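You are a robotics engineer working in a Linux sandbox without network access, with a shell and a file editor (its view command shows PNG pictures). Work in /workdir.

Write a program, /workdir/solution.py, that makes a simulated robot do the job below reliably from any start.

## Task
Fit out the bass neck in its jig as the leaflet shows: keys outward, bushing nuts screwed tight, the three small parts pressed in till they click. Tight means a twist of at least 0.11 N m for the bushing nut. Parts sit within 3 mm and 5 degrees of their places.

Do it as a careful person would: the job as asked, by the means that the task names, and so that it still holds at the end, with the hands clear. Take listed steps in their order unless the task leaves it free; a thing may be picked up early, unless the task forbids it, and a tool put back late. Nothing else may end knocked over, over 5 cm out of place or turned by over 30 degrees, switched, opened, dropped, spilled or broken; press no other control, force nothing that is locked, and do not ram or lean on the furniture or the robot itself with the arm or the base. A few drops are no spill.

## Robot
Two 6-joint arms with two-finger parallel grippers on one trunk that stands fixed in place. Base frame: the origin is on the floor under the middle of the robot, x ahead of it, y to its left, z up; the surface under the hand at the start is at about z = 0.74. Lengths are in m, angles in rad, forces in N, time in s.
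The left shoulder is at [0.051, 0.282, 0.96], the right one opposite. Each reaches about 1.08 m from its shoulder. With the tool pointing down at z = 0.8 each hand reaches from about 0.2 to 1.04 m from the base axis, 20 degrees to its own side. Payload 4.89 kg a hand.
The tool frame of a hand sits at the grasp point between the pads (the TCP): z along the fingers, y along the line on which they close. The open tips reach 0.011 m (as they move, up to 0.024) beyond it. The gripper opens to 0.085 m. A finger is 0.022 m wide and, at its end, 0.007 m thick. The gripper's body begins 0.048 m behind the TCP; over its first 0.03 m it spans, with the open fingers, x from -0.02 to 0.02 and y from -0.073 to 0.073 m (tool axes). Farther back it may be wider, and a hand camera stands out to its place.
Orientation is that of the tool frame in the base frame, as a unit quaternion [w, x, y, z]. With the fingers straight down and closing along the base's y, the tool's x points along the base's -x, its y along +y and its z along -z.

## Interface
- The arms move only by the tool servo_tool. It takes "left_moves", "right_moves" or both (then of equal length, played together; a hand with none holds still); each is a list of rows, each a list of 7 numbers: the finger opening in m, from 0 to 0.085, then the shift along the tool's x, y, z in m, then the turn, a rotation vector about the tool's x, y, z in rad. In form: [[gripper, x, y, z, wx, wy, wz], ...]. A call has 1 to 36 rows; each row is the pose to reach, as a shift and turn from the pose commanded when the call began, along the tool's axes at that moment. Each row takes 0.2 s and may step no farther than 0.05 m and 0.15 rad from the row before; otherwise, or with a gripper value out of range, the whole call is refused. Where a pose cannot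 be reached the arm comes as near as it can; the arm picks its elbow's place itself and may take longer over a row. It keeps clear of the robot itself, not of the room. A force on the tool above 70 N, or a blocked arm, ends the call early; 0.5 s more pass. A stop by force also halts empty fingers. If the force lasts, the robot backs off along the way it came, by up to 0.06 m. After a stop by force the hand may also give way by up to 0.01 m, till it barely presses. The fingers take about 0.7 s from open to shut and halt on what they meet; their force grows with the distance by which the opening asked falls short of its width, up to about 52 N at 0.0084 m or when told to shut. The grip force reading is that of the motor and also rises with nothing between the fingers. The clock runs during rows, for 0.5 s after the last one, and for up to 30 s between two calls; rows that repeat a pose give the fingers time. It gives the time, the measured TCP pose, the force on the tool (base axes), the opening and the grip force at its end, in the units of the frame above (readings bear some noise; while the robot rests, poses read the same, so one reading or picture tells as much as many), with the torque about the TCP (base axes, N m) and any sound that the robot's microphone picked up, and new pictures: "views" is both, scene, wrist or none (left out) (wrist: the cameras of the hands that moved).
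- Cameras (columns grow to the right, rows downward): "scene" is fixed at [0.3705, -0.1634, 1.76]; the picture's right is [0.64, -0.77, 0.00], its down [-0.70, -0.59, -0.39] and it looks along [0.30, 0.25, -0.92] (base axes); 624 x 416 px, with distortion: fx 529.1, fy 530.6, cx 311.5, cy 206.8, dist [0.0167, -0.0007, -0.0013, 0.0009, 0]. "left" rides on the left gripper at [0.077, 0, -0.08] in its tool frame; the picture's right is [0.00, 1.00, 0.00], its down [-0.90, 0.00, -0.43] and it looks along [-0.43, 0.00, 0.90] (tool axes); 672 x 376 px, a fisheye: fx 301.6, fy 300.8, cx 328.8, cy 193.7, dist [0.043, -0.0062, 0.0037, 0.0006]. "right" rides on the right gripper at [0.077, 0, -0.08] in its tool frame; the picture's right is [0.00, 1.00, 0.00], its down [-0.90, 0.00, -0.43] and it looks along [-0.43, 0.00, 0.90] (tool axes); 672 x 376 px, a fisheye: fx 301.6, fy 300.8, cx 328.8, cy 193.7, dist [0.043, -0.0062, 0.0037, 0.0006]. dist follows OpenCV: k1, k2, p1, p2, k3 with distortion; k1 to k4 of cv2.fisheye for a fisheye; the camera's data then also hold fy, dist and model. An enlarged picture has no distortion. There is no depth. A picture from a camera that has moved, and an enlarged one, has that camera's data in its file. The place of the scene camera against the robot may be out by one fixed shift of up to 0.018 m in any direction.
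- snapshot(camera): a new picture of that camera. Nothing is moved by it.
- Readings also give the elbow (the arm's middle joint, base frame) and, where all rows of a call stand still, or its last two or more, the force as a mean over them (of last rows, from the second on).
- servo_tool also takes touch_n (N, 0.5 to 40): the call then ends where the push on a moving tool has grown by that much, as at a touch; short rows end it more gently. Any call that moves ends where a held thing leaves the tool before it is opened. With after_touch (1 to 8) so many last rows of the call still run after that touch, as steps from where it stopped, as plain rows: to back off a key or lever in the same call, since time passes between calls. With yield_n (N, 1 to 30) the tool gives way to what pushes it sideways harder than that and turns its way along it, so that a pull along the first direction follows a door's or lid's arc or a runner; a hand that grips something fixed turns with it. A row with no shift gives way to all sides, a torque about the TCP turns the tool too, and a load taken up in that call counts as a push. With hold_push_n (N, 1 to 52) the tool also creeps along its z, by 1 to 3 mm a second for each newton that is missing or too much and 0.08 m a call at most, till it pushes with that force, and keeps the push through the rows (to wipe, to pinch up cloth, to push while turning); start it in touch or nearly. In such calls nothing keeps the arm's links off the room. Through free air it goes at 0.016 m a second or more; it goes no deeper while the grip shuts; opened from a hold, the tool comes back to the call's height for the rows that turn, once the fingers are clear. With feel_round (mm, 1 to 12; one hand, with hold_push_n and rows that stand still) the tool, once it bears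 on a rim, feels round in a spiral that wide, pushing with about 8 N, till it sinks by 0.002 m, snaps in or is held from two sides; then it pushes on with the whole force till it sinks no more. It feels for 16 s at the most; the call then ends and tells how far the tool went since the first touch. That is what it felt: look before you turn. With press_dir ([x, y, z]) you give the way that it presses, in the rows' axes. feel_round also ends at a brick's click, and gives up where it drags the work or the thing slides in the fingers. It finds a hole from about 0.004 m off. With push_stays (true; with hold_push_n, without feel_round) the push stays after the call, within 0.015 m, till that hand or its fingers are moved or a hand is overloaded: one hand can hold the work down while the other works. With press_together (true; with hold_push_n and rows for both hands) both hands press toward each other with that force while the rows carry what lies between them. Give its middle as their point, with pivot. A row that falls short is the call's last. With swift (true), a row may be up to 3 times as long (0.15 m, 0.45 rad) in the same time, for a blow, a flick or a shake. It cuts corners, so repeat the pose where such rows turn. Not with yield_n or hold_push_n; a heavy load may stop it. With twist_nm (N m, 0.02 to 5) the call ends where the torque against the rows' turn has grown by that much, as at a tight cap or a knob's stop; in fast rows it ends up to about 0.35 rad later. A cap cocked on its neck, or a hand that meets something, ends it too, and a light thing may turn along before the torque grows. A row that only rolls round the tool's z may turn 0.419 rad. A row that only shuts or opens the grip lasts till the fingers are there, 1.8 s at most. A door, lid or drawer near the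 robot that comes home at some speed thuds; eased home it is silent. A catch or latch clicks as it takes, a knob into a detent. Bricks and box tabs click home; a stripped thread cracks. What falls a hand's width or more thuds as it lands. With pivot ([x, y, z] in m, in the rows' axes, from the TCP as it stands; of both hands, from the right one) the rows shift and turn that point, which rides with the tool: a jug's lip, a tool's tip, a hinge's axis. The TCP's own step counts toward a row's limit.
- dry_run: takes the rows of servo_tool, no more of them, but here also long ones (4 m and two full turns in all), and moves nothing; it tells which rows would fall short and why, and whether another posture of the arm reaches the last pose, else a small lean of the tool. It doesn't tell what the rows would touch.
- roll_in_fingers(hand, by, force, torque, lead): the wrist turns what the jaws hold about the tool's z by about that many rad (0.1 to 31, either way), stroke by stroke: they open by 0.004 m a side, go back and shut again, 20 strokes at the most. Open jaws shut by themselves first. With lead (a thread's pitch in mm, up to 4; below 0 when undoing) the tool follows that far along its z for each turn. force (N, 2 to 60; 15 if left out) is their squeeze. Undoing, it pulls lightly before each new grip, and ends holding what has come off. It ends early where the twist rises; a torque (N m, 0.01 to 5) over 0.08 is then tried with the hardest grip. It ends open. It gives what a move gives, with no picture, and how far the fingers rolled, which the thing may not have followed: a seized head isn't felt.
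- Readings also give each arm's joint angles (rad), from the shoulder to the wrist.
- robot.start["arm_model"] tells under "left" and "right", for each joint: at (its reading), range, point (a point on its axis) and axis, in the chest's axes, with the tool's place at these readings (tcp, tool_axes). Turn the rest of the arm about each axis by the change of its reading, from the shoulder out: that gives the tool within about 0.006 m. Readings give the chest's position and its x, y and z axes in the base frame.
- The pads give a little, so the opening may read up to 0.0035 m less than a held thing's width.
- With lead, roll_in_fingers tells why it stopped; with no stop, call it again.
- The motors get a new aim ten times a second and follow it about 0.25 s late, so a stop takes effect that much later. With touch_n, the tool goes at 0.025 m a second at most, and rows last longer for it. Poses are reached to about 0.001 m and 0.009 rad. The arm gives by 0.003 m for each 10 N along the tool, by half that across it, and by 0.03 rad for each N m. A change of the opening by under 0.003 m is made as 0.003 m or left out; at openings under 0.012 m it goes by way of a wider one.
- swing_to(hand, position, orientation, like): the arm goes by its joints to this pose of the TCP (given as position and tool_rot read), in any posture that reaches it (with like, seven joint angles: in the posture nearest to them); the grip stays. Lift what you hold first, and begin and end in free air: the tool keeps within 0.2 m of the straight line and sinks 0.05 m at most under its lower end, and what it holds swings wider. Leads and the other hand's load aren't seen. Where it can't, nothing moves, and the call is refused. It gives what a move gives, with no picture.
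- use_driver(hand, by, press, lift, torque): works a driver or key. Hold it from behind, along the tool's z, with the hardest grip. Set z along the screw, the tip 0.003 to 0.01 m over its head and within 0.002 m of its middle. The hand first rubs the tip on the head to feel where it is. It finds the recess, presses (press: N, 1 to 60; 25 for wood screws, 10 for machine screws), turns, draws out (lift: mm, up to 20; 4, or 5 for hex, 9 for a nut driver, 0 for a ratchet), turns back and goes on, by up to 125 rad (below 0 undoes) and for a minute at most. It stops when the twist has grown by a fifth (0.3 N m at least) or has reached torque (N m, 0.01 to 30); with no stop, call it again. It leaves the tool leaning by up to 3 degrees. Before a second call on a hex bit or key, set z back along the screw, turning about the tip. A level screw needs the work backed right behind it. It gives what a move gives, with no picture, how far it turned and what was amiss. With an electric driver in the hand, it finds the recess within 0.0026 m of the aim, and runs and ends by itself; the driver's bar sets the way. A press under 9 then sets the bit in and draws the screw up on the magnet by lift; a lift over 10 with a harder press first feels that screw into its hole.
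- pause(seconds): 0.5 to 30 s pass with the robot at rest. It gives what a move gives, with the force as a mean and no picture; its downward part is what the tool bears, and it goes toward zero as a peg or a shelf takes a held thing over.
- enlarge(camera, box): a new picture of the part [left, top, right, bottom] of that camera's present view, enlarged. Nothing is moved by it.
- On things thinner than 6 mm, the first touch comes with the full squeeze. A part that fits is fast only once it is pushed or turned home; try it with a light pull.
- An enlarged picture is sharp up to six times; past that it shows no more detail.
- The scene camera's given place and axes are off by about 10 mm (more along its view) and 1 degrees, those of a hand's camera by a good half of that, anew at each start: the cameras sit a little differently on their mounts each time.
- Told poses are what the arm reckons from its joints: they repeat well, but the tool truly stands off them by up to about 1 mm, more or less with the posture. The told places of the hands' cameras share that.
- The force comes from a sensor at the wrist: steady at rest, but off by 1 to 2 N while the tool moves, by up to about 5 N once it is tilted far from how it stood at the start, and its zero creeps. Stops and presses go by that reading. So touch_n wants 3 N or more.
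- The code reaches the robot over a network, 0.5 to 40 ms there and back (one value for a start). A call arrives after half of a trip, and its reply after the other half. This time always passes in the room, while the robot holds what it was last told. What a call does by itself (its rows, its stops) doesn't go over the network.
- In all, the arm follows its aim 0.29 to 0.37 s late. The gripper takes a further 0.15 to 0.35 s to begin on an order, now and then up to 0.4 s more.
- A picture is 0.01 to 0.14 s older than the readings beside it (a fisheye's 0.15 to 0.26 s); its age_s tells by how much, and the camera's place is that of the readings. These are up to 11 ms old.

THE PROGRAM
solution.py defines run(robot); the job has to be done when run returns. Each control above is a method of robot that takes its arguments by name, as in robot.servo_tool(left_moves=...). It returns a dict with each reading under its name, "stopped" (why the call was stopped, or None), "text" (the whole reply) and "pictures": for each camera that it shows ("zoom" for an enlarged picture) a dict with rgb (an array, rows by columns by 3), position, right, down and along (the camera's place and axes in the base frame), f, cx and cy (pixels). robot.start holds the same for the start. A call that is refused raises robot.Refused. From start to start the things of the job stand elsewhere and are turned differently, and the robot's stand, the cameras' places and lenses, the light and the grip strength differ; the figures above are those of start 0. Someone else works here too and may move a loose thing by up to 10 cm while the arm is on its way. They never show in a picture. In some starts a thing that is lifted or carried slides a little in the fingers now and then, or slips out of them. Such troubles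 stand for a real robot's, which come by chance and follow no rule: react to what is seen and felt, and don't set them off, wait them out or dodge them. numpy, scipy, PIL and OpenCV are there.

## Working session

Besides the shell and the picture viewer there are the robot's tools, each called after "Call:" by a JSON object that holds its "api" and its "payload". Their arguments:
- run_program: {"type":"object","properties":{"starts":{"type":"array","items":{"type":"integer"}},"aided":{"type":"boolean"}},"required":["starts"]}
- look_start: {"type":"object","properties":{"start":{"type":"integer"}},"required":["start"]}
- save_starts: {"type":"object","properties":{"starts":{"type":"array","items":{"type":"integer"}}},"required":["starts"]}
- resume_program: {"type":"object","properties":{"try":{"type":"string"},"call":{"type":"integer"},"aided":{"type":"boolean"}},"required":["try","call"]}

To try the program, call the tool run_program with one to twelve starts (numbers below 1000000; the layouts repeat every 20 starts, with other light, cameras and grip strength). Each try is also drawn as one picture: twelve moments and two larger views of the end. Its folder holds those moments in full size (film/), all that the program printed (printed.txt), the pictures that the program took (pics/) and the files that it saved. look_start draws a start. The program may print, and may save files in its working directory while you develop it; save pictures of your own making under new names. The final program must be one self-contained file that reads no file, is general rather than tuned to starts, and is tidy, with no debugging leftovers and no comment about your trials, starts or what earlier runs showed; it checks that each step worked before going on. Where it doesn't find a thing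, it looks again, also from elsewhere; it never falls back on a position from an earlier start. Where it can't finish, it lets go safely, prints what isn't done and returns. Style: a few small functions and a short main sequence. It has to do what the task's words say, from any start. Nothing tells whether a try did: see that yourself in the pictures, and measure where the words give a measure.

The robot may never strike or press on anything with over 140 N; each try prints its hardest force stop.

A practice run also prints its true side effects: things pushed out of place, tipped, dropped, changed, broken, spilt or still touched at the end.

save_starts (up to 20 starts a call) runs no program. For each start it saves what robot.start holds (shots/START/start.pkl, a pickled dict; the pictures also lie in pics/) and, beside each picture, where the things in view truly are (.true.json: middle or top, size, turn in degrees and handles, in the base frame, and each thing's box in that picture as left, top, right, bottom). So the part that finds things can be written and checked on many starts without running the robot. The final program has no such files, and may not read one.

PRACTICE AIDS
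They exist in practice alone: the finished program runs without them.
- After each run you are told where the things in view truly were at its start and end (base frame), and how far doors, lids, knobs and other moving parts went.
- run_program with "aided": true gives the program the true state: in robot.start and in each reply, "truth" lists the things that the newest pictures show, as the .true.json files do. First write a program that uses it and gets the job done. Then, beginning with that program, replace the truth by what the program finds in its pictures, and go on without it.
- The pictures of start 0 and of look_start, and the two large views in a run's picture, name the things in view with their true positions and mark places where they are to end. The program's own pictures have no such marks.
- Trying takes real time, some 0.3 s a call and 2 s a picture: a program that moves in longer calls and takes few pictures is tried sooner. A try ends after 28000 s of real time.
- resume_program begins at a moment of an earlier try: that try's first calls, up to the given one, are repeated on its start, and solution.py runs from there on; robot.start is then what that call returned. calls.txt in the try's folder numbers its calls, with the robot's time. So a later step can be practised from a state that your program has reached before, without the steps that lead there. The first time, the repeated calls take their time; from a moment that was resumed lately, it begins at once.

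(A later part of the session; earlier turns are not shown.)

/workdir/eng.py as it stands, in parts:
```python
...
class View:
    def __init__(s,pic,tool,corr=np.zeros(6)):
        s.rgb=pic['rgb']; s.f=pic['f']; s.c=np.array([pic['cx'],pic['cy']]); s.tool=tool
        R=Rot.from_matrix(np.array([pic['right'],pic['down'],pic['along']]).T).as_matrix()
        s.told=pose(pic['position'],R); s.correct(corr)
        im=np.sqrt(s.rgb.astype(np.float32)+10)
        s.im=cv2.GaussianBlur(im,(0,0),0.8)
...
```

View /workdir/tmp/m.png

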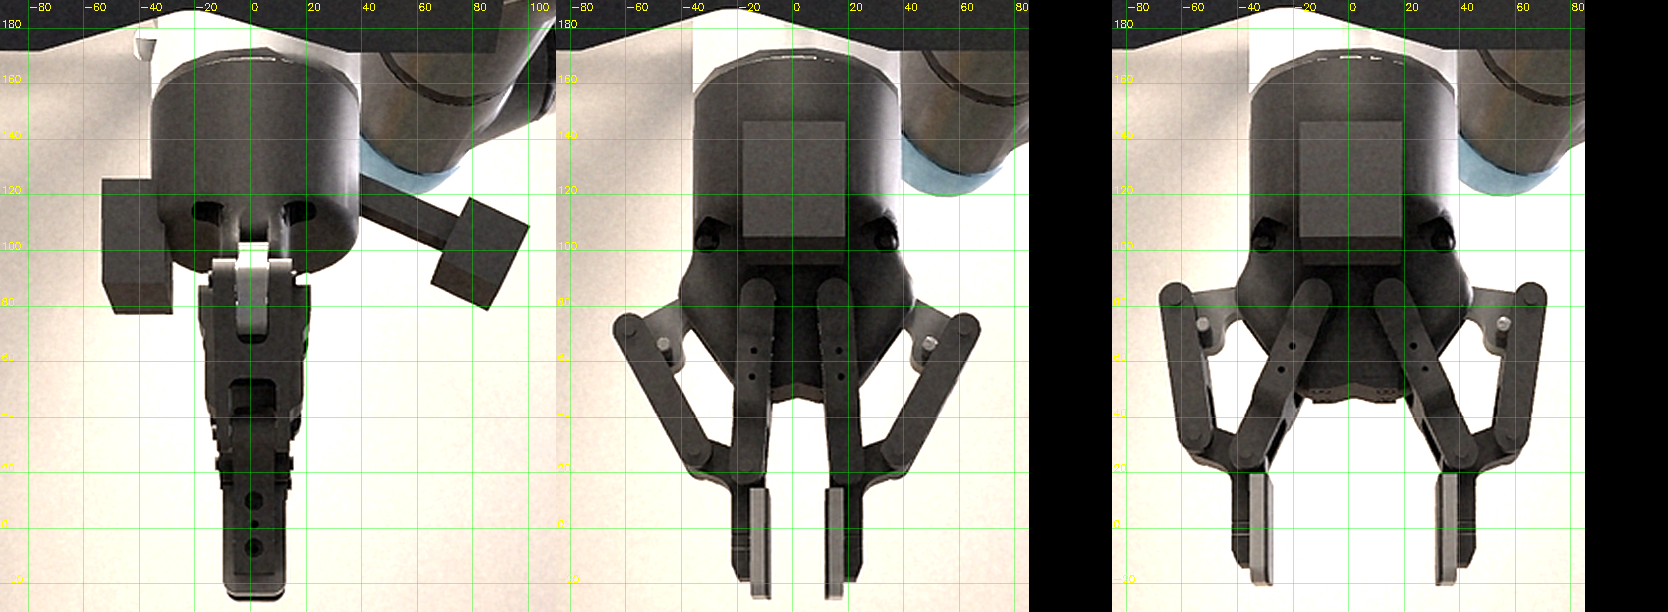

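View /workdir/tmp/m2.png

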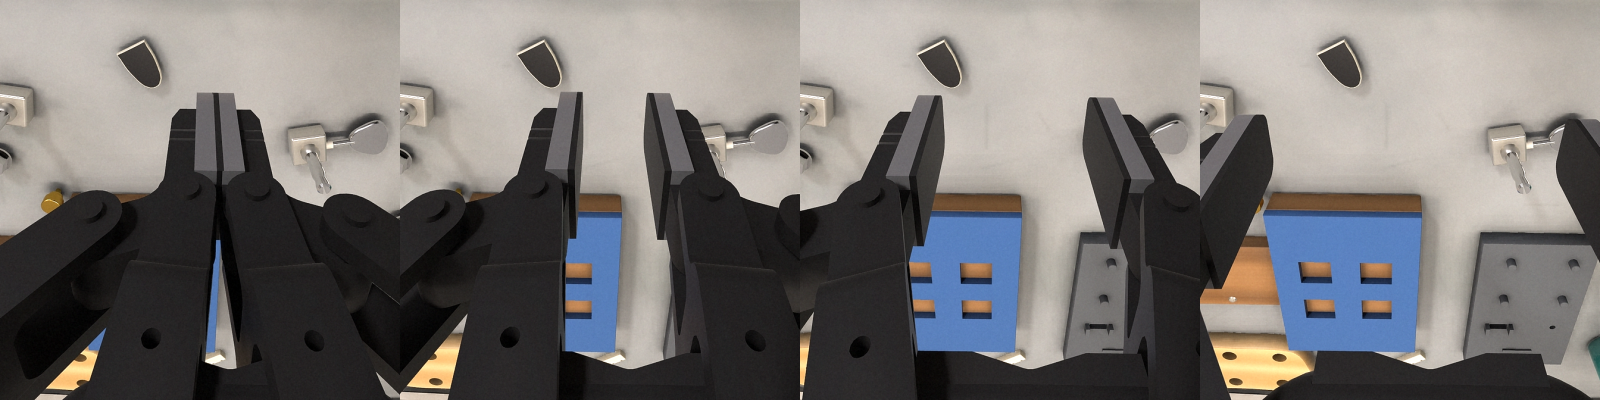

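```bash
mkdir -p /workdir/src; cd /workdir/src; cat > a_geometry.py <<'EOF'
"""Fit out a bass neck in its jig, in the order of the leaflet.

Things are found by fitting the edges of their solid models to pictures from the hand cameras.
A pose is a 4 x 4 matrix in metres; the models are drawn in millimetres.
"""
from dataclasses import dataclass
from functools import lru_cache
from itertools import product

import cv2
import numpy as np
from numpy.lib.stride_tricks import sliding_window_view
from numpy.linalg import inv, norm
from scipy.optimize import least_squares
from scipy.spatial import ConvexHull
from scipy.spatial.transform import Rotation

MM = 1e-3
TABLE = 0.74
X, Y, Z = np.eye(3)
DOWN = np.diag([-1.0, 1.0, -1.0])


class Trouble(Exception):
    """A step cannot be done."""


# ---------------------------------------------------------------- poses

def rot(vector):
    return Rotation.from_rotvec(vector).as_matrix()


def rotvec(R):
    return Rotation.from_matrix(R[:3, :3]).as_rotvec()


def pose(p=(0, 0, 0), R=np.eye(3)):
    T = np.eye(4)
    T[:3, :3], T[:3, 3] = R, p
    return T


def apply(T, points):
    return np.asarray(points) @ T[:3, :3].T + T[:3, 3]


def raised(T, height):
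    return pose(height * Z) @ T


def wrap(angle):
    return (angle + np.pi) % (2 * np.pi) - np.pi


def yaw_of(T):
    return np.arctan2(T[1, 0] - T[0, 1], T[0, 0] + T[1, 1])


def swing(a, b):
    """The shortest rotation vector that takes the unit vector a to b."""
    axis = np.cross(a, b)
    return np.arctan2(norm(axis), a @ b) * (axis / norm(axis) if norm(axis) > 1e-9 else X)


def tilt_of(T):
    return np.arccos(np.clip(T[2, 2], -1, 1))


def gap(A, B):
    """The distance and the angle between two poses."""
    return norm(A[:3, 3] - B[:3, 3]), norm(rotvec(inv(A) @ B))


def tool_pose(p, yaw=0.0, pitch=0.0):
    """Fingers down and the camera behind them as seen along yaw; pitch swings the fingers ahead."""
    return pose(p, rot(yaw * Z) @ rot(-pitch * Y) @ DOWN)


EOF
cat > b_shapes.py <<'EOF'
# ---------------------------------------------------------------- models

def ring(radius, at=(0, 0), corners=24, phase=0.0):
    a = (np.arange(corners) + phase) * 2 * np.pi / corners
    return radius * np.c_[np.cos(a), np.sin(a)] + at


def rect(x0, x1, y0, y1):
    return np.array([[x0, y0], [x1, y0], [x1, y1], [x0, y1]], float)


def mirrored(half):
    return np.r_[half, np.array(half)[::-1] * [1, -1]]


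def level(outline, z):
    return np.c_[outline, np.full(len(outline), z)]


def prism(outline, z0, z1):
    return np.r_[level(outline, z0), level(outline, z1)]


def box(x0, x1, y0, y1, z0, z1):
    return prism(rect(x0, x1, y0, y1), z0, z1)


def lathe(*profile):
    return np.concatenate([level(ring(radius), z) for radius, z in profile])


def rounded_box(a, b, height, radius):
    steps = np.linspace(0, np.pi / 2, 4)
    ball = [[np.cos(u) * np.cos(w), np.cos(u) * np.sin(w), np.sin(u)] for u in steps for w in steps]
    corner = radius * (np.array(ball) - 1) + [a, b, height / 2]
    return np.concatenate([corner * signs for signs in product((1, -1), repeat=3)]) + height / 2 * Z


def hull_edges(points):
    """Ends, the two face normals and the sharpness of every edge of a convex solid."""
    hull = ConvexHull(points)
    for i, (corners, neighbours) in enumerate(zip(hull.simplices, hull.neighbors)):
        for k, j in enumerate(neighbours):
            m, n = hull.equations[i, :3], hull.equations[j, :3]
            if j > i and m @ n < 0.9999:
                yield points[corners[k - 1]], points[corners[k - 2]], m, n, m @ n < 0.8


class Shape:
    """Convex solids, marks (outline, face normal) on them, and blocks that only hide and collide."""

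    def __init__(self, solids=(), marks=(), blocks=(), pitch=1.3):
        self.points = np.concatenate([*solids, *blocks]) * MM
        self.middle = (self.points.min(0) + self.points.max(0)) / 2
        self.radius = norm(self.points - self.middle, axis=1).max()
        self.planes = [np.unique(ConvexHull(p).equations.round(5), axis=0) * [1, 1, 1, MM]
                       for p in [*solids, *blocks]]
        lines = [edge for solid in solids for edge in hull_edges(solid)]
        lines += [(a, b, n, n, True) for loop, n in marks for a, b in zip(loop, np.roll(loop, -1, 0))]
        samples = []
        for a, b, m, n, sharp in lines:
            count = int(np.ceil(norm(b - a) / pitch))
            samples += [[*(a + (b - a) * (i + 0.5) / count) * MM, *(b - a) / count * MM, *m, *n, sharp]
                        for i in range(count)]
        self.samples = np.reshape(samples, (-1, 13))

    def hides(self, points, eye):
        """Which points the shape hides from the eye, all in its own frame."""
        rays = (eye - points) / norm(eye - points, axis=1)[:, None]
        hidden = np.zeros(len(points), bool)
        for planes in self.planes:
            rate = rays @ planes[:, :3].T + 1e-12
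            cross = -(points @ planes[:, :3].T + planes[:, 3] + 0.1 * MM) / rate
            hidden |= np.where(rate < 0, cross, 0).max(1).clip(0) < np.where(rate > 0, cross, 9).min(1)
        return hidden

    def edges(self, eye):
        """Middles and spans of the pieces of edge that the eye sees."""
        s = self.samples
        first, second = (np.sum((eye - s[:, :3]) * s[:, k:k + 3], 1) > 0 for k in (6, 9))
        s = s[np.where(s[:, 12] > 0, first | second, first ^ second)]
        s = s[~self.hides(s[:, :3], eye)]
        return s[:, :3], s[:, 3:6]

    def distance(self, points, lift=1.0):
        """About how far each point lies outside; with lift, height over a top face counts more."""
        return np.min([((points @ p[:, :3].T + p[:, 3]) * np.where(p[:, 2] > 0.95, lift, 1)).max(1)
                       for p in self.planes], axis=0)


POSTS = [(-26, 25), (-26, -25), (26, 25), (26, -25)]


def jig_shape():
    pockets = [rect(x - 13.55, x + 13.55, y - 13.55, y + 13.55) for x, y in POSTS]
    plate = rect(-62.7, 62.1, -92, 92)
    marks = [(level(o, z), Z) for o in [*pockets, plate] for z in (18, 24)]
    marks += [(level(rect(62.1, 440, -40, 40), 12), Z)]
    blocks = [prism(plate, 0, 18), box(62, 440, -40, 40, 0, 12), box(390, 430, -38, 38, 12, 32),
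              box(390, 430, -38, -29.5, 32, 44), box(390, 430, 29.5, 38, 32, 44)]
    blocks += [box(a, b, -92, 92, 18, 24) for a, b in ((-62.7, -39.55), (-12.45, 12.45), (39.55, 62.1))]
    blocks += [box(-62.7, 62.1, a, b, 18, 24) for a, b in ((-92, -38.55), (-11.45, 11.45), (38.55, 92))]
    return Shape([], marks, blocks, pitch=3)


def neck_shape():
    paddle = np.array([(66, 33.5), (56, 37.3), (46, 38.8), (16, 38.8), (-19, 40.5), (-34, 39.5), (-46, 36.5),
                       (-56, 31), (-60.3, 23.5), (-60.6, 15), (-51, -23), (-46, -32), (-39, -36.8), (-24, -39),
                       (46, -38.8), (56, -37.3), (66, -33.5)])
    throat = mirrored([(66, 33.5), (76, 27.5), (86, 23.3), (99.3, 21)])
    frets = 112 + 508 * (1 - 2 ** (-np.arange(18) / 12))
    dots = [((frets[n - 1] + frets[n]) / 2, y) for n, y in ((3, 0), (5, 0), (7, 0), (9, 0), (12, 11), (12, -11), (15, 0))]
    face = [np.r_[throat[3::-1], paddle[1:-1], throat[:3:-1]], ring(2.85, (52, 0)), rect(72.5, 89.5, -3.75, 3.75)]
    marks = [(level(o, 14.3), Z) for o in face + [ring(7.45, at) for at in POSTS]]
    marks += [(level(ring(3.3, at, 12), 24.3), Z) for at in dots]
    solids = [prism(mirrored([(112, 21.5), (442, 28)]), 17.5, 24.3), box(99.5, 105, -21.4, 21.4, 17.5, 20.4)]
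    blocks = [prism(paddle, 0, 14.2), prism(throat * [1, 0.9], 0, 14.2), box(99.3, 112, -21.4, 21.4, 0, 17.4),
              prism(mirrored([(112, 21.5), (442, 28)]), 0, 17.5)]
    return Shape(solids, marks, blocks, pitch=2)


def head_shape():
    key = mirrored([(30.3, 3), (33, 7.6), (38, 11.1), (44, 13.4), (50, 14.2), (54.5, 13), (57.5, 8.6), (58.8, 3)])
    shaft, boss = (lathe((r, a), (r, b))[:, [0, 2, 1]] + 7 * Z for r, a, b in ((2.3, 18.3, 30.3), (3.2, 13, 18.3)))
    return Shape([rounded_box(13, 13, 14, 1.5), lathe((6.85, 14), (6.85, 17.6), (4.75, 20.2)),
                  lathe((4.75, 20.2), (4.75, 51), (3.5, 53)), prism(key[:, ::-1], 6.8, 8.7), shaft, boss])


def nut_shape():
    solids = [lathe((6.85, 0), (6.85, 4.6)), lathe((10.95, 4.6), (10.95, 5.5)),
              prism(ring(9.25, corners=6, phase=0.5), 5.5, 15.4)]
    return Shape(solids, [(level(ring(5.2), 15.4), Z), (level(ring(5.2), 0), -Z)])


def string_nut_shape():
    notches = [(y - 1.2, y + 1.2) for y in (-16.5, -5.5, 5.5, 16.5)]
    marks = [(level(rect(-3, 3, a, b), 11), Z) for a, b in notches]
    marks += [(level(rect(a, b, 9.3, 11), 3 * s)[:, [2, 0, 1]], s * X) for a, b in notches for s in (1, -1)]
    return Shape([rounded_box(3, 21.4, 11, 0.5)], marks)


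def cover_shape():
    outline = mirrored([(17.1, 11), (4.5, 10.9), (-2, 9.8), (-8.5, 8.5), (-13, 6.6), (-16, 3.7), (-17.1, 0.8)])
    return Shape([prism(outline, 5, 7.6), box(-8, 8, -3.3, 3.3, 0, 5)], [(level(outline * [0.96, 0.935], 8), Z)])


def retainer_shape():
    return Shape([lathe((2.35, 0), (2.35, 7.3)), lathe((5.95, 7.3), (5.95, 11.5)),
                  lathe((7.95, 11.5), (7.95, 18.2), (7.2, 18.9))])


def board_shape():
    pegs = [lathe((3.9, 12), (3.9, 19)) + [x, y, 0] for x, y in product((-26, 26), (-68, -20))]
    return Shape([box(-52, 52, -92, 92, 0, 12), *pegs], pitch=2.5)


def leaflet_shape():
    face = np.array([[0, -210, 0], [0, 210, 0], [108, 210, 277], [108, -210, 277]], float)
    return Shape([], [(face, np.array([-0.93, 0, 0.36]))], [np.r_[face, face[:2] + 170 * X]], pitch=5)


def tip_reach(opening):
    """How far the fingertips stand out beyond the TCP."""
    return np.interp(opening, [0, 0.02, 0.04, 0.06, 0.075, 0.085], [24.0, 24.2, 22.3, 18.9, 14.6, 10.9]) * MM


@lru_cache
def hand_shape(opening_mm):
    g, e = opening_mm / 2, tip_reach(opening_mm * MM) / MM
    finger = [box(-11, 11, g, g + 7, e - 39, e), box(-8, 8, g + 7, g + 13.5, e - 39, e - 6),
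              np.r_[level(rect(-14, 14, g, g + 31), e - 39), prism(rect(-19, 19, 6, 63 + g / 4), -92, -68)]]
    body = [np.r_[level(rect(-20, 20, -25, 25), -47), level(rect(-24, 24, -42, 42), -80)],
            lathe((30, -80), (38, -95), (44, -260)), box(-54, -28, -18, 18, -135, -83), box(38, 101, -24, 24, -122, -77)]
    return Shape(finger + [p * [1, -1, 1] for p in finger] + body, pitch=6)


JIG, NECK, BOARD, LEAFLET = jig_shape(), neck_shape(), board_shape(), leaflet_shape()


EOF
cat > c_vision.py <<'EOF'
# ---------------------------------------------------------------- pictures

BINS = 8


class View:
    """An enlarged picture with its camera, and what stands in the way in it."""

    def __init__(self, picture, told_tool, hand):
        self.rgb, self.f, self.centre = picture["rgb"], picture["f"], np.array([picture["cx"], picture["cy"]])
        axes = rot(rotvec(np.array([picture["right"], picture["down"], picture["along"]]).T))
        self.told_tool, self.on_tool = told_tool, inv(told_tool) @ pose(picture["position"], axes)
        self.image = cv2.GaussianBlur(np.sqrt(self.rgb.astype(np.float32) + 10), (0, 0), 0.8)
        self.fingers, self.white = hand_shape(round(hand.width / MM)), hand.white
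        self.place(hand.world, hand.mount)

    def place(self, world, mount):
        """Puts the camera where the corrections for its arm and for its mount say."""
        self.tool = world @ self.told_tool
        self.T = self.tool @ pose(self.on_tool[:3, 3] + mount[:3], rot(mount[3:]) @ self.on_tool[:3, :3])

    @property
    def eye(self):
        return self.T[:3, 3]

    def project(self, points):
        local = (np.asarray(points) - self.eye) @ self.T[:3, :3]
        return self.centre + self.f * local[..., :2] / np.maximum(local[..., 2:], 1e-3)

    def shows(self, points, margin=4):
        pixels = self.project(points)
        return np.all((pixels > margin) & (pixels < np.array(self.rgb.shape[1::-1]) - margin), axis=-1)

    def sample(self, image, points):
        pixels = self.project(points).astype(np.float32)
        return cv2.remap(image, pixels[..., 0], pixels[..., 1], cv2.INTER_LINEAR)

    def free(self, points, others=()):
        """Which points are in the picture and hidden neither by the hand nor by the others."""
        free = self.shows(points)
        for shape, T in [(self.fingers, self.tool), *others]:
            free &= ~shape.hides(apply(inv(T), points), apply(inv(T), self.eye))
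        return free

    def outline(self, shape, T, others=()):
        """The visible edge points of a shape at T, with their pixels, normals and lengths in pixels."""
        points, spans = shape.edges(apply(inv(T), self.eye))
        free = self.free(apply(T, points), others)
        points, spans = points[free], spans[free]
        pixels = self.project(apply(T, points))
        along = self.project(apply(T, points + spans)) - pixels
        length = norm(along, axis=1) + 1e-9
        return points, pixels, along[:, ::-1] * [1, -1] / length[:, None], length

    def nearest_edges(self, pixels, normals, reach):
        """The offset along each normal to the likeliest edge within reach, and its contrast."""
        if not len(pixels):
            return np.zeros(0), np.zeros(0)
        steps = np.arange(-reach - 1.5, reach + 1.6, 0.5)
        profile = 0
        for side in (-1, 0, 1):
            grid = (pixels + side * normals[:, ::-1] * [1, -1])[:, None] + normals[:, None] * steps[:, None]
            profile += cv2.remap(self.image, grid.astype(np.float32), None, cv2.INTER_LINEAR,
                                 borderMode=cv2.BORDER_REPLICATE) / 3
        slope = norm(profile[:, 4:] - profile[:, :-4], axis=2)
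        before, here, after, steps = slope[:, :-2], slope[:, 1:-1], slope[:, 2:], steps[3:-3]
        merit = ((here > before) & (here >= after)) * np.sqrt(here.clip(0, 1.5)) * np.exp(-0.85 * (steps / reach) ** 2)
        best = np.arange(len(pixels)), merit.argmax(1)
        bend = np.minimum(before[best] - 2 * here[best] + after[best], -1e-6)
        found = merit[best] > 0
        return (steps[best[1]] + 0.25 * (before[best] - after[best]) / bend) * found, here[best] * found

    def matches(self, shape, T, reach, others=()):
        """Model points, the pixels where their edges were found, their normals and weights."""
        points, pixels, normals, length = self.outline(shape, T, others)
        offset, contrast = self.nearest_edges(pixels, normals, reach)
        weight = np.sqrt((contrast / 0.6).clip(0, 1) * (length / 3).clip(0, 1))
        return points, pixels + normals * offset[:, None], normals, weight

    def misfit(self, T, points, pixels, normals, weight):
        return np.sum((self.project(apply(T, points)) - pixels) * normals, 1) * weight


EOF
cat > d_hand.py <<'EOF'
# ---------------------------------------------------------------- hands

CAMERA = pose([0.077, 0, -0.08], np.array([[0, -0.9026, -0.4305], [1, 0, 0], [0, -0.4305, 0.9026]]))
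OPEN = 0.085


def aim(target, distance, yaw, lean):
    """The tool pose whose camera sees the target clear of the fingers, along yaw, leaning from the vertical."""
    sight = rot(yaw * Z) @ rot(-lean * Y) @ -Z
    R = tool_pose((0, 0, 0), yaw, lean - 0.22)[:3, :3]
    return pose(target - distance * sight - R @ CAMERA[:3, 3], R)


class Hand:
    """One arm with its gripper and camera. Its poses are in the frame that both hands share."""

    def __init__(self, robot, side):
        self.robot, self.side, self.reply = robot, side, robot.start
        model, turning = robot.start["arm_model"][side], [0, 1, 3, 4, 5, 6]
        chest = pose(robot.start["chest position"], np.array(robot.start["chest axes"]).T)
        self.joints = apply(chest, np.array(model["point"])[turning])
        self.axes = np.array(model["axis"])[turning] @ chest[:3, :3].T
        self.rest_angles = np.array(model["at"])[turning]
        self.rest = chest @ pose(model["tcp"], np.array(model["tool_axes"]).T)
        self.sign = np.sign(self.joints[0, 1])
        self.world, self.mount, self.white = np.eye(4), np.zeros(6), np.ones(3)
        self.opening, self.commanded = OPEN, self.told

    def read(self, name):
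        return np.array(self.reply[f"{self.side}_{name}"])

    @property
    def told(self):
        return pose(self.read("position"), Rotation.from_quat(self.read("tool_rot")[[1, 2, 3, 0]]).as_matrix())

    @property
    def T(self):
        return self.world @ self.told

    @property
    def width(self):
        return float(self.read("grip_width"))

    def heading(self, T):
        """The direction in which the arm stands out to reach T."""
        out = (T[:3, 3] - 0.26 * T[:3, 2] - self.joints[0])[:2]
        return np.arctan2(out[1], out[0]) + self.sign * np.arcsin(min(1, 0.133 / norm(out)))

    def coordinates(self, T):
        """Position, lean and yaw of T, the yaw counted as the last joint would turn."""
        lean = swing(-Z, T[:3, 2])
        yaw, heading = yaw_of(rot(-lean) @ T[:3, :3] @ DOWN), self.heading(T)
        return np.r_[T[:3, 3], lean, heading + wrap(yaw - heading)]

    def chain(self, angles):
        T, points, axes = np.eye(4), [], []
        for point, axis, R in zip(self.joints, self.axes, rot(self.axes * (angles - self.rest_angles)[:, None])):
            points.append(apply(T, point))
            axes.append(T[:3, :3] @ axis)
            T = T @ pose(point - R @ point, R)
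        return T @ self.rest, np.array(points), np.array(axes)

    def wrist_at(self, T):
        """The places of the wrist's joints at T, or None where the arm is not at ease there."""
        heading = self.heading(T)
        q = np.array([-self.sign * heading, 0.4, 1.6, 2.0, 1.57, self.sign * (self.coordinates(T)[6] - heading)])
        for _ in range(20):
            F, points, axes = self.chain(q)
            error = np.r_[T[:3, 3] - F[:3, 3], rotvec(T @ inv(F))]
            if abs(error).max() < 1e-3:
                return points[3:] if 0.35 < q[2] < 2.6 and 0.4 < q[4] < 2.74 and abs(q[5]) < 2.85 else None
            J = np.c_[np.cross(axes, F[:3, 3] - points), axes].T
            step = J.T @ np.linalg.solve(J @ J.T + 1e-4 * np.eye(6), error)
            q += step / max(1, 2 * abs(step).max())
        return None

    def reaches(self, *poses):
        return all(self.wrist_at(T) is not None for T in poses)

    def play(self, path, **options):
        """Runs through the told poses of path; tells whether nothing stopped the hand."""
        for k in range(0, len(path), 20):
            steps = [inv(self.commanded) @ T for T in path[k:k + 20]]
            rows = [[float(v) for v in (self.opening, *T[:3, 3], *rotvec(T))] for T in steps]
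            self.reply = self.robot.servo_tool(**{f"{self.side}_moves": rows}, views="none", **options)
            self.commanded = self.commanded @ steps[-1]
            distance, angle = gap(self.commanded, self.told)
            if self.reply["stopped"] or distance > 3 * MM or angle > 0.03:
                self.commanded = self.told
            if self.reply["stopped"]:
                return False
        return True

    def path(self, *goals, step=0.035):
        """Told poses that ease from one goal to the next."""
        poses, a = [], self.coordinates(self.commanded)
        for goal in goals:
            b = self.coordinates(inv(self.world) @ goal)
            count = int(np.ceil(1.5 * max(norm((b - a)[:3]) / step, (norm((b - a)[3:6]) + abs(b - a)[6]) / 0.14, 0.1)))
            t = np.arange(1, count + 1)[:, None] / count
            poses += [pose(c[:3], rot(c[3:6]) @ rot(c[6] * Z) @ DOWN) for c in a + (b - a) * t * t * (3 - 2 * t)]
            a = b
        return poses

    def move(self, *goals, step=0.035, rest=0, **options):
        path = self.path(*goals, step=step)
        return self.play(path + path[-1:] * rest, **options)

    def look(self, target, span):
        """An enlarged picture that takes in about span metres round the target."""
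        lens = self.robot.start["pictures"][self.side]
        sight = apply(inv(self.T @ pose(self.mount[:3]) @ CAMERA), target)
        off = np.arctan2(norm(sight[:2]), sight[2])
        bent = off * (1 + lens["dist"] @ off ** np.array([2, 4, 6, 8]))
        middle = [lens["cx"], lens["cy"]] + lens["f"] * bent * sight[:2] / (norm(sight[:2]) + 1e-9)
        size = np.array(lens["rgb"].shape[1::-1])
        half = np.clip(lens["f"] * np.arctan(span / 2 / norm(sight)), size[0] / 12, size[0] / 3) * np.array([1, 0.5])
        middle = np.clip(middle, half, size - half)
        reply = self.robot.enlarge(camera=self.side, box=[int(v) for v in (*(middle - half), *(middle + half))])
        return View(reply["pictures"]["zoom"], self.told, self)


EOF
cd ..; cat > build.py <<'EOF'
import glob,sys
src=''.join(open(f).read() for f in sorted(glob.glob('/workdir/src/[a-y]_*.py'))).rstrip()+'\n'
open('/workdir/prog.py','w').write(src)
if len(sys.argv)>1: open('/workdir/solution.py','w').write(src+('\n\n'+open(sys.argv[1]).read() if sys.argv[1]!='final' else ''))
EOF
cat > dev_collect.py <<'EOF'
import pickle
def run(robot):
    L,R=Hand(robot,'left'),Hand(robot,'right'); out={'start':{k:v for k,v in robot.start.items()},'views':[]}
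    def shot(h,P,span,tag):
        v=h.look(np.array(P),span); out['views'].append(dict(pic=dict(rgb=v.rgb,f=v.f,cx=v.centre[0],cy=v.centre[1],position=v.T[:3,3],right=v.T[:3,0],down=v.T[:3,1],along=v.T[:3,2]),tool=v.told_tool,side=h.side,width=h.width,tag=tag)); return v
    R.move(tool_pose([.42,-.6,1.05])); L.move(aim(np.array([.62,.1,TABLE]),.4,0,.2),rest=2)
    v=shot(L,[.62,.1,TABLE],.55,'first')
    xs,ys=np.meshgrid(np.arange(.4,.9,.002),np.arange(-.15,.35,.002)); G=np.stack([xs,ys,0*xs+.764],-1)
    c=v.sample(v.rgb,G)/np.median(v.rgb.reshape(-1,3),0); m=((c[...,2]-c[...,0])/(c.sum(2)+.3)>.12).astype(np.float32)
    b=cv2.blur(m,(62,92)); k=np.unravel_index(cv2.GaussianBlur(b,(0,0),3).argmax(),b.shape); J=G[k]; print(J,b.max())
    for h in (L,R):
        for yaw,lean,d in [(0,.25,.24),(0,.75,.27),(1.3,.5,.25),(2.3,.4,.25),(-1.3,.5,.25),(-2.3,.4,.25)]:
            y=yaw+h.heading(tool_pose(J))
            for le in (lean,lean+.2,lean+.4,lean-.2):
                T=aim(J,d,y,le)
                if h.reaches(T): break
            else: print('skip',h.side,yaw); continue
            h.move(T,rest=2); shot(h,J,.27,'cal')
        for i,dy in enumerate((.24,.07,-.1) if h is L else (-.22,-.37,-.52)):
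            for dx,lean in [(-.19,0.1),(-.03,.15),(.12,.4)][::1 if i%2 else -1]:
                P=np.array([J[0]+dx,J[1]+dy,TABLE])
                for le in (lean,lean+.15,lean+.3,lean-.15,lean-.3):
                    T=aim(P,.3,0,le)
                    if h.reaches(T): break
                else: print('skip',h.side,P); continue
                h.move(T,rest=2); shot(h,P,.33,'survey')
        h.move(tool_pose([.42,.6*h.sign,1.05]))
    pickle.dump(out,open('data.pkl','wb'))
EOF
python3 build.py dev_collect.py; time python3 -c "import prog"
```

```text
real	0m0.719s
user	0m0.705s
sys	0m0.080s
```

Call:
{"api": "run_program", "payload": {"starts": [5,14,19], "aided": true}}

```text
start 5: the program ran to its end; ended at 134 s after 75 calls; force stops 0; side effects: none; picture: runs/006_start5/film.png
truly, at the start (base frame, m): bass neck middle [0.684, -0.231, 0.752], turned -94.0 degrees; machine head middle [0.382, -0.097, 0.766], turned -55.0 degrees; machine head middle [0.348, -0.331, 0.766], turned 10.0 degrees; machine head middle [0.362, -0.191, 0.766], turned 147.0 degrees; machine head middle [0.478, -0.421, 0.766], turned 103.0 degrees; bushing nut middle [0.401, 0.245, 0.748], turned 8.0 degrees; bushing nut middle [0.57, -0.014, 0.76], turned 109.0 degrees; bushing nut middle [0.395, 0.305, 0.748], turned 28.0 degrees; bushing nut middle [0.563, -0.068, 0.76], turned 129.0 degrees; string nut middle [0.752, 0.243, 0.743], turned 106.0 degrees; truss rod cover middle [0.718, 0.142, 0.744], turned -106.0 degrees; string retainer middle [0.403, 0.069, 0.749], turned 49.0 degrees; parts board middle [0.526, 0.254, 0.749], turned -86.0 degrees; bass neck leaflet middle [0.857, -0.052, 0.879], turned -89.0 degrees; bass body middle [0.586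, 0.527, 0.767], turned -90.0 degrees
truly, at the end (base frame, m): bass neck middle [0.684, -0.231, 0.752], turned -94.0 degrees; machine head middle [0.382, -0.097, 0.766], turned -55.0 degrees; machine head middle [0.348, -0.331, 0.766], turned 10.0 degrees; machine head middle [0.362, -0.191, 0.766], turned 147.0 degrees; machine head middle [0.478, -0.421, 0.766], turned 103.0 degrees; bushing nut middle [0.401, 0.245, 0.748], turned 8.0 degrees; bushing nut middle [0.57, -0.014, 0.76], turned 109.0 degrees; bushing nut middle [0.395, 0.305, 0.748], turned 28.0 degrees; bushing nut middle [0.563, -0.068, 0.76], turned 129.0 degrees; string nut middle [0.752, 0.243, 0.743], turned 106.0 degrees; truss rod cover middle [0.718, 0.142, 0.744], turned -106.0 degrees; string retainer middle [0.403, 0.069, 0.749], turned 49.0 degrees; sticker roll middle [0.405, -0.74, 0.814], turned -90.0 degrees; clothes brush middle [0.315, -0.725, 0.818], turned -82.0 degrees; folded orange t-shirt middle [0.357, -0.727, 0.792], turned -90.0 degrees; folded orange t-shirt middle [0.37, -0.728, 0.771], turned -89.0 degrees
[0.54  0.106 0.764] 0.57047683

start 14: the program ran to its end; ended at 109 s after 62 calls; force stops 0; side effects: none; picture: runs/006_start14/film.png
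truly, at the start (base frame, m): bass neck middle [0.79, -0.339, 0.752], turned -97.0 degrees; machine head middle [0.399, 0.04, 0.766], turned 52.0 degrees; machine head middle [0.571, -0.372, 0.766], turned 123.0 degrees; machine head middle [0.439, -0.405, 0.766], turned 55.0 degrees; machine head middle [0.594, -0.51, 0.766], turned 118.0 degrees; bushing nut middle [0.771, 0.031, 0.748], turned 18.0 degrees; bushing nut middle [0.521, 0.108, 0.75], turned 134.0 degrees; bushing nut middle [0.656, -0.177, 0.76], turned 23.0 degrees; bushing nut middle [0.506, -0.082, 0.748], turned -144.0 degrees; string nut middle [0.697, 0.183, 0.755], turned 105.0 degrees; truss rod cover middle [0.869, 0.029, 0.744], turned 135.0 degrees; string retainer middle [0.45, -0.123, 0.749], turned -156.0 degrees; parts board middle [0.634, 0.137, 0.749], turned -91.0 degrees; bass body middle [0.686, 0.428, 0.767], turned -90.0 degrees
truly, at the end (base frame, m): bass neck middle [0.79, -0.339, 0.752], turned -97.0 degrees; machine head middle [0.399, 0.04, 0.766], turned 52.0 degrees; machine head middle [0.571, -0.372, 0.766], turned 123.0 degrees; machine head middle [0.439, -0.405, 0.766], turned 55.0 degrees; machine head middle [0.594, -0.51, 0.766], turned 118.0 degrees; bushing nut middle [0.771, 0.031, 0.748], turned 18.0 degrees; bushing nut middle [0.521, 0.108, 0.75], turned 134.0 degrees; bushing nut middle [0.656, -0.177, 0.76], turned 23.0 degrees; bushing nut middle [0.506, -0.082, 0.748], turned -144.0 degrees; string nut middle [0.697, 0.183, 0.755], turned 105.0 degrees; truss rod cover middle [0.869, 0.029, 0.744], turned 135.0 degrees; string retainer middle [0.45, -0.123, 0.749], turned -156.0 degrees; clothes brush middle [0.415, -0.825, 0.818], turned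 -82.0 degrees; folded orange t-shirt middle [0.457, -0.827, 0.792], turned -90.0 degrees; sticker roll middle [0.505, -0.84, 0.814], turned -90.0 degrees; folded orange t-shirt middle [0.47, -0.828, 0.771], turned -89.0 degrees
[0.756 0.348 0.764] 0.743338
skip right 0
skip right 1.3
skip right 2.3
skip right -1.3
skip right -2.3

start 19: the program ran to its end; ended at 134 s after 75 calls; force stops 0; side effects: none; picture: runs/006_start19/film.png
truly, at the start (base frame, m): bass neck middle [0.693, -0.236, 0.752], turned -91.0 degrees; machine head middle [0.422, -0.105, 0.766], turned -173.0 degrees; machine head middle [0.392, -0.011, 0.766], turned 177.0 degrees; machine head middle [0.392, -0.254, 0.766], turned 57.0 degrees; machine head middle [0.483, -0.341, 0.766], turned 79.0 degrees; bushing nut middle [0.397, 0.165, 0.748], turned -89.0 degrees; bushing nut middle [0.691, 0.214, 0.748], turned 100.0 degrees; bushing nut middle [0.612, 0.005, 0.75], turned 134.0 degrees; bushing nut middle [0.739, 0.073, 0.748], turned -141.0 degrees; string nut middle [0.636, 0.301, 0.754], turned 4.0 degrees; truss rod cover middle [0.546, -0.018, 0.756], turned -87.0 degrees; string retainer middle [0.324, 0.141, 0.749], turned 38.0 degrees; parts board middle [0.544, 0.248, 0.749], turned -86.0 degrees; bass neck leaflet middle [0.887, -0.124, 0.879], turned -92.0 degrees; bass body leaflet middle [0.874, 0.52, 0.879], turned -90.0 degrees; bass body middle [0.586, 0.527, 0.767], turned -90.0 degrees
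truly, at the end (base frame, m): bass neck middle [0.693, -0.236, 0.752], turned -91.0 degrees; machine head middle [0.422, -0.105, 0.766], turned -173.0 degrees; machine head middle [0.392, -0.011, 0.766], turned 177.0 degrees; machine head middle [0.392, -0.254, 0.766], turned 57.0 degrees; machine head middle [0.483, -0.341, 0.766], turned 79.0 degrees; bushing nut middle [0.397, 0.165, 0.748], turned -89.0 degrees; bushing nut middle [0.691, 0.214, 0.748], turned 100.0 degrees; bushing nut middle [0.612, 0.005, 0.75], turned 134.0 degrees; bushing nut middle [0.739, 0.073, 0.748], turned -141.0 degrees; string nut middle [0.636, 0.301, 0.754], turned 4.0 degrees; truss rod cover middle [0.546, -0.018, 0.756], turned -87.0 degrees; string retainer middle [0.324, 0.141, 0.749], turned 38.0 degrees; sticker roll middle [0.405, -0.74, 0.814], turned -90.0 degrees; clothes brush middle [0.315, -0.725, 0.818], turned -82.0 degrees; folded orange t-shirt middle [0.357, -0.727, 0.792], turned -90.0 degrees; folded orange t-shirt middle [0.37, -0.728, 0.771], turned -89.0 degrees
[0.532 0.094 0.764] 0.54908836
```

```bash
cd /workdir; ls runs; df -h . | tail -1
```

```text
002_start0
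003_start0
004_start0
005_start0
006_start14
006_start19
006_start5
/dev/vda        252G  1.8G   80G   3% /
```

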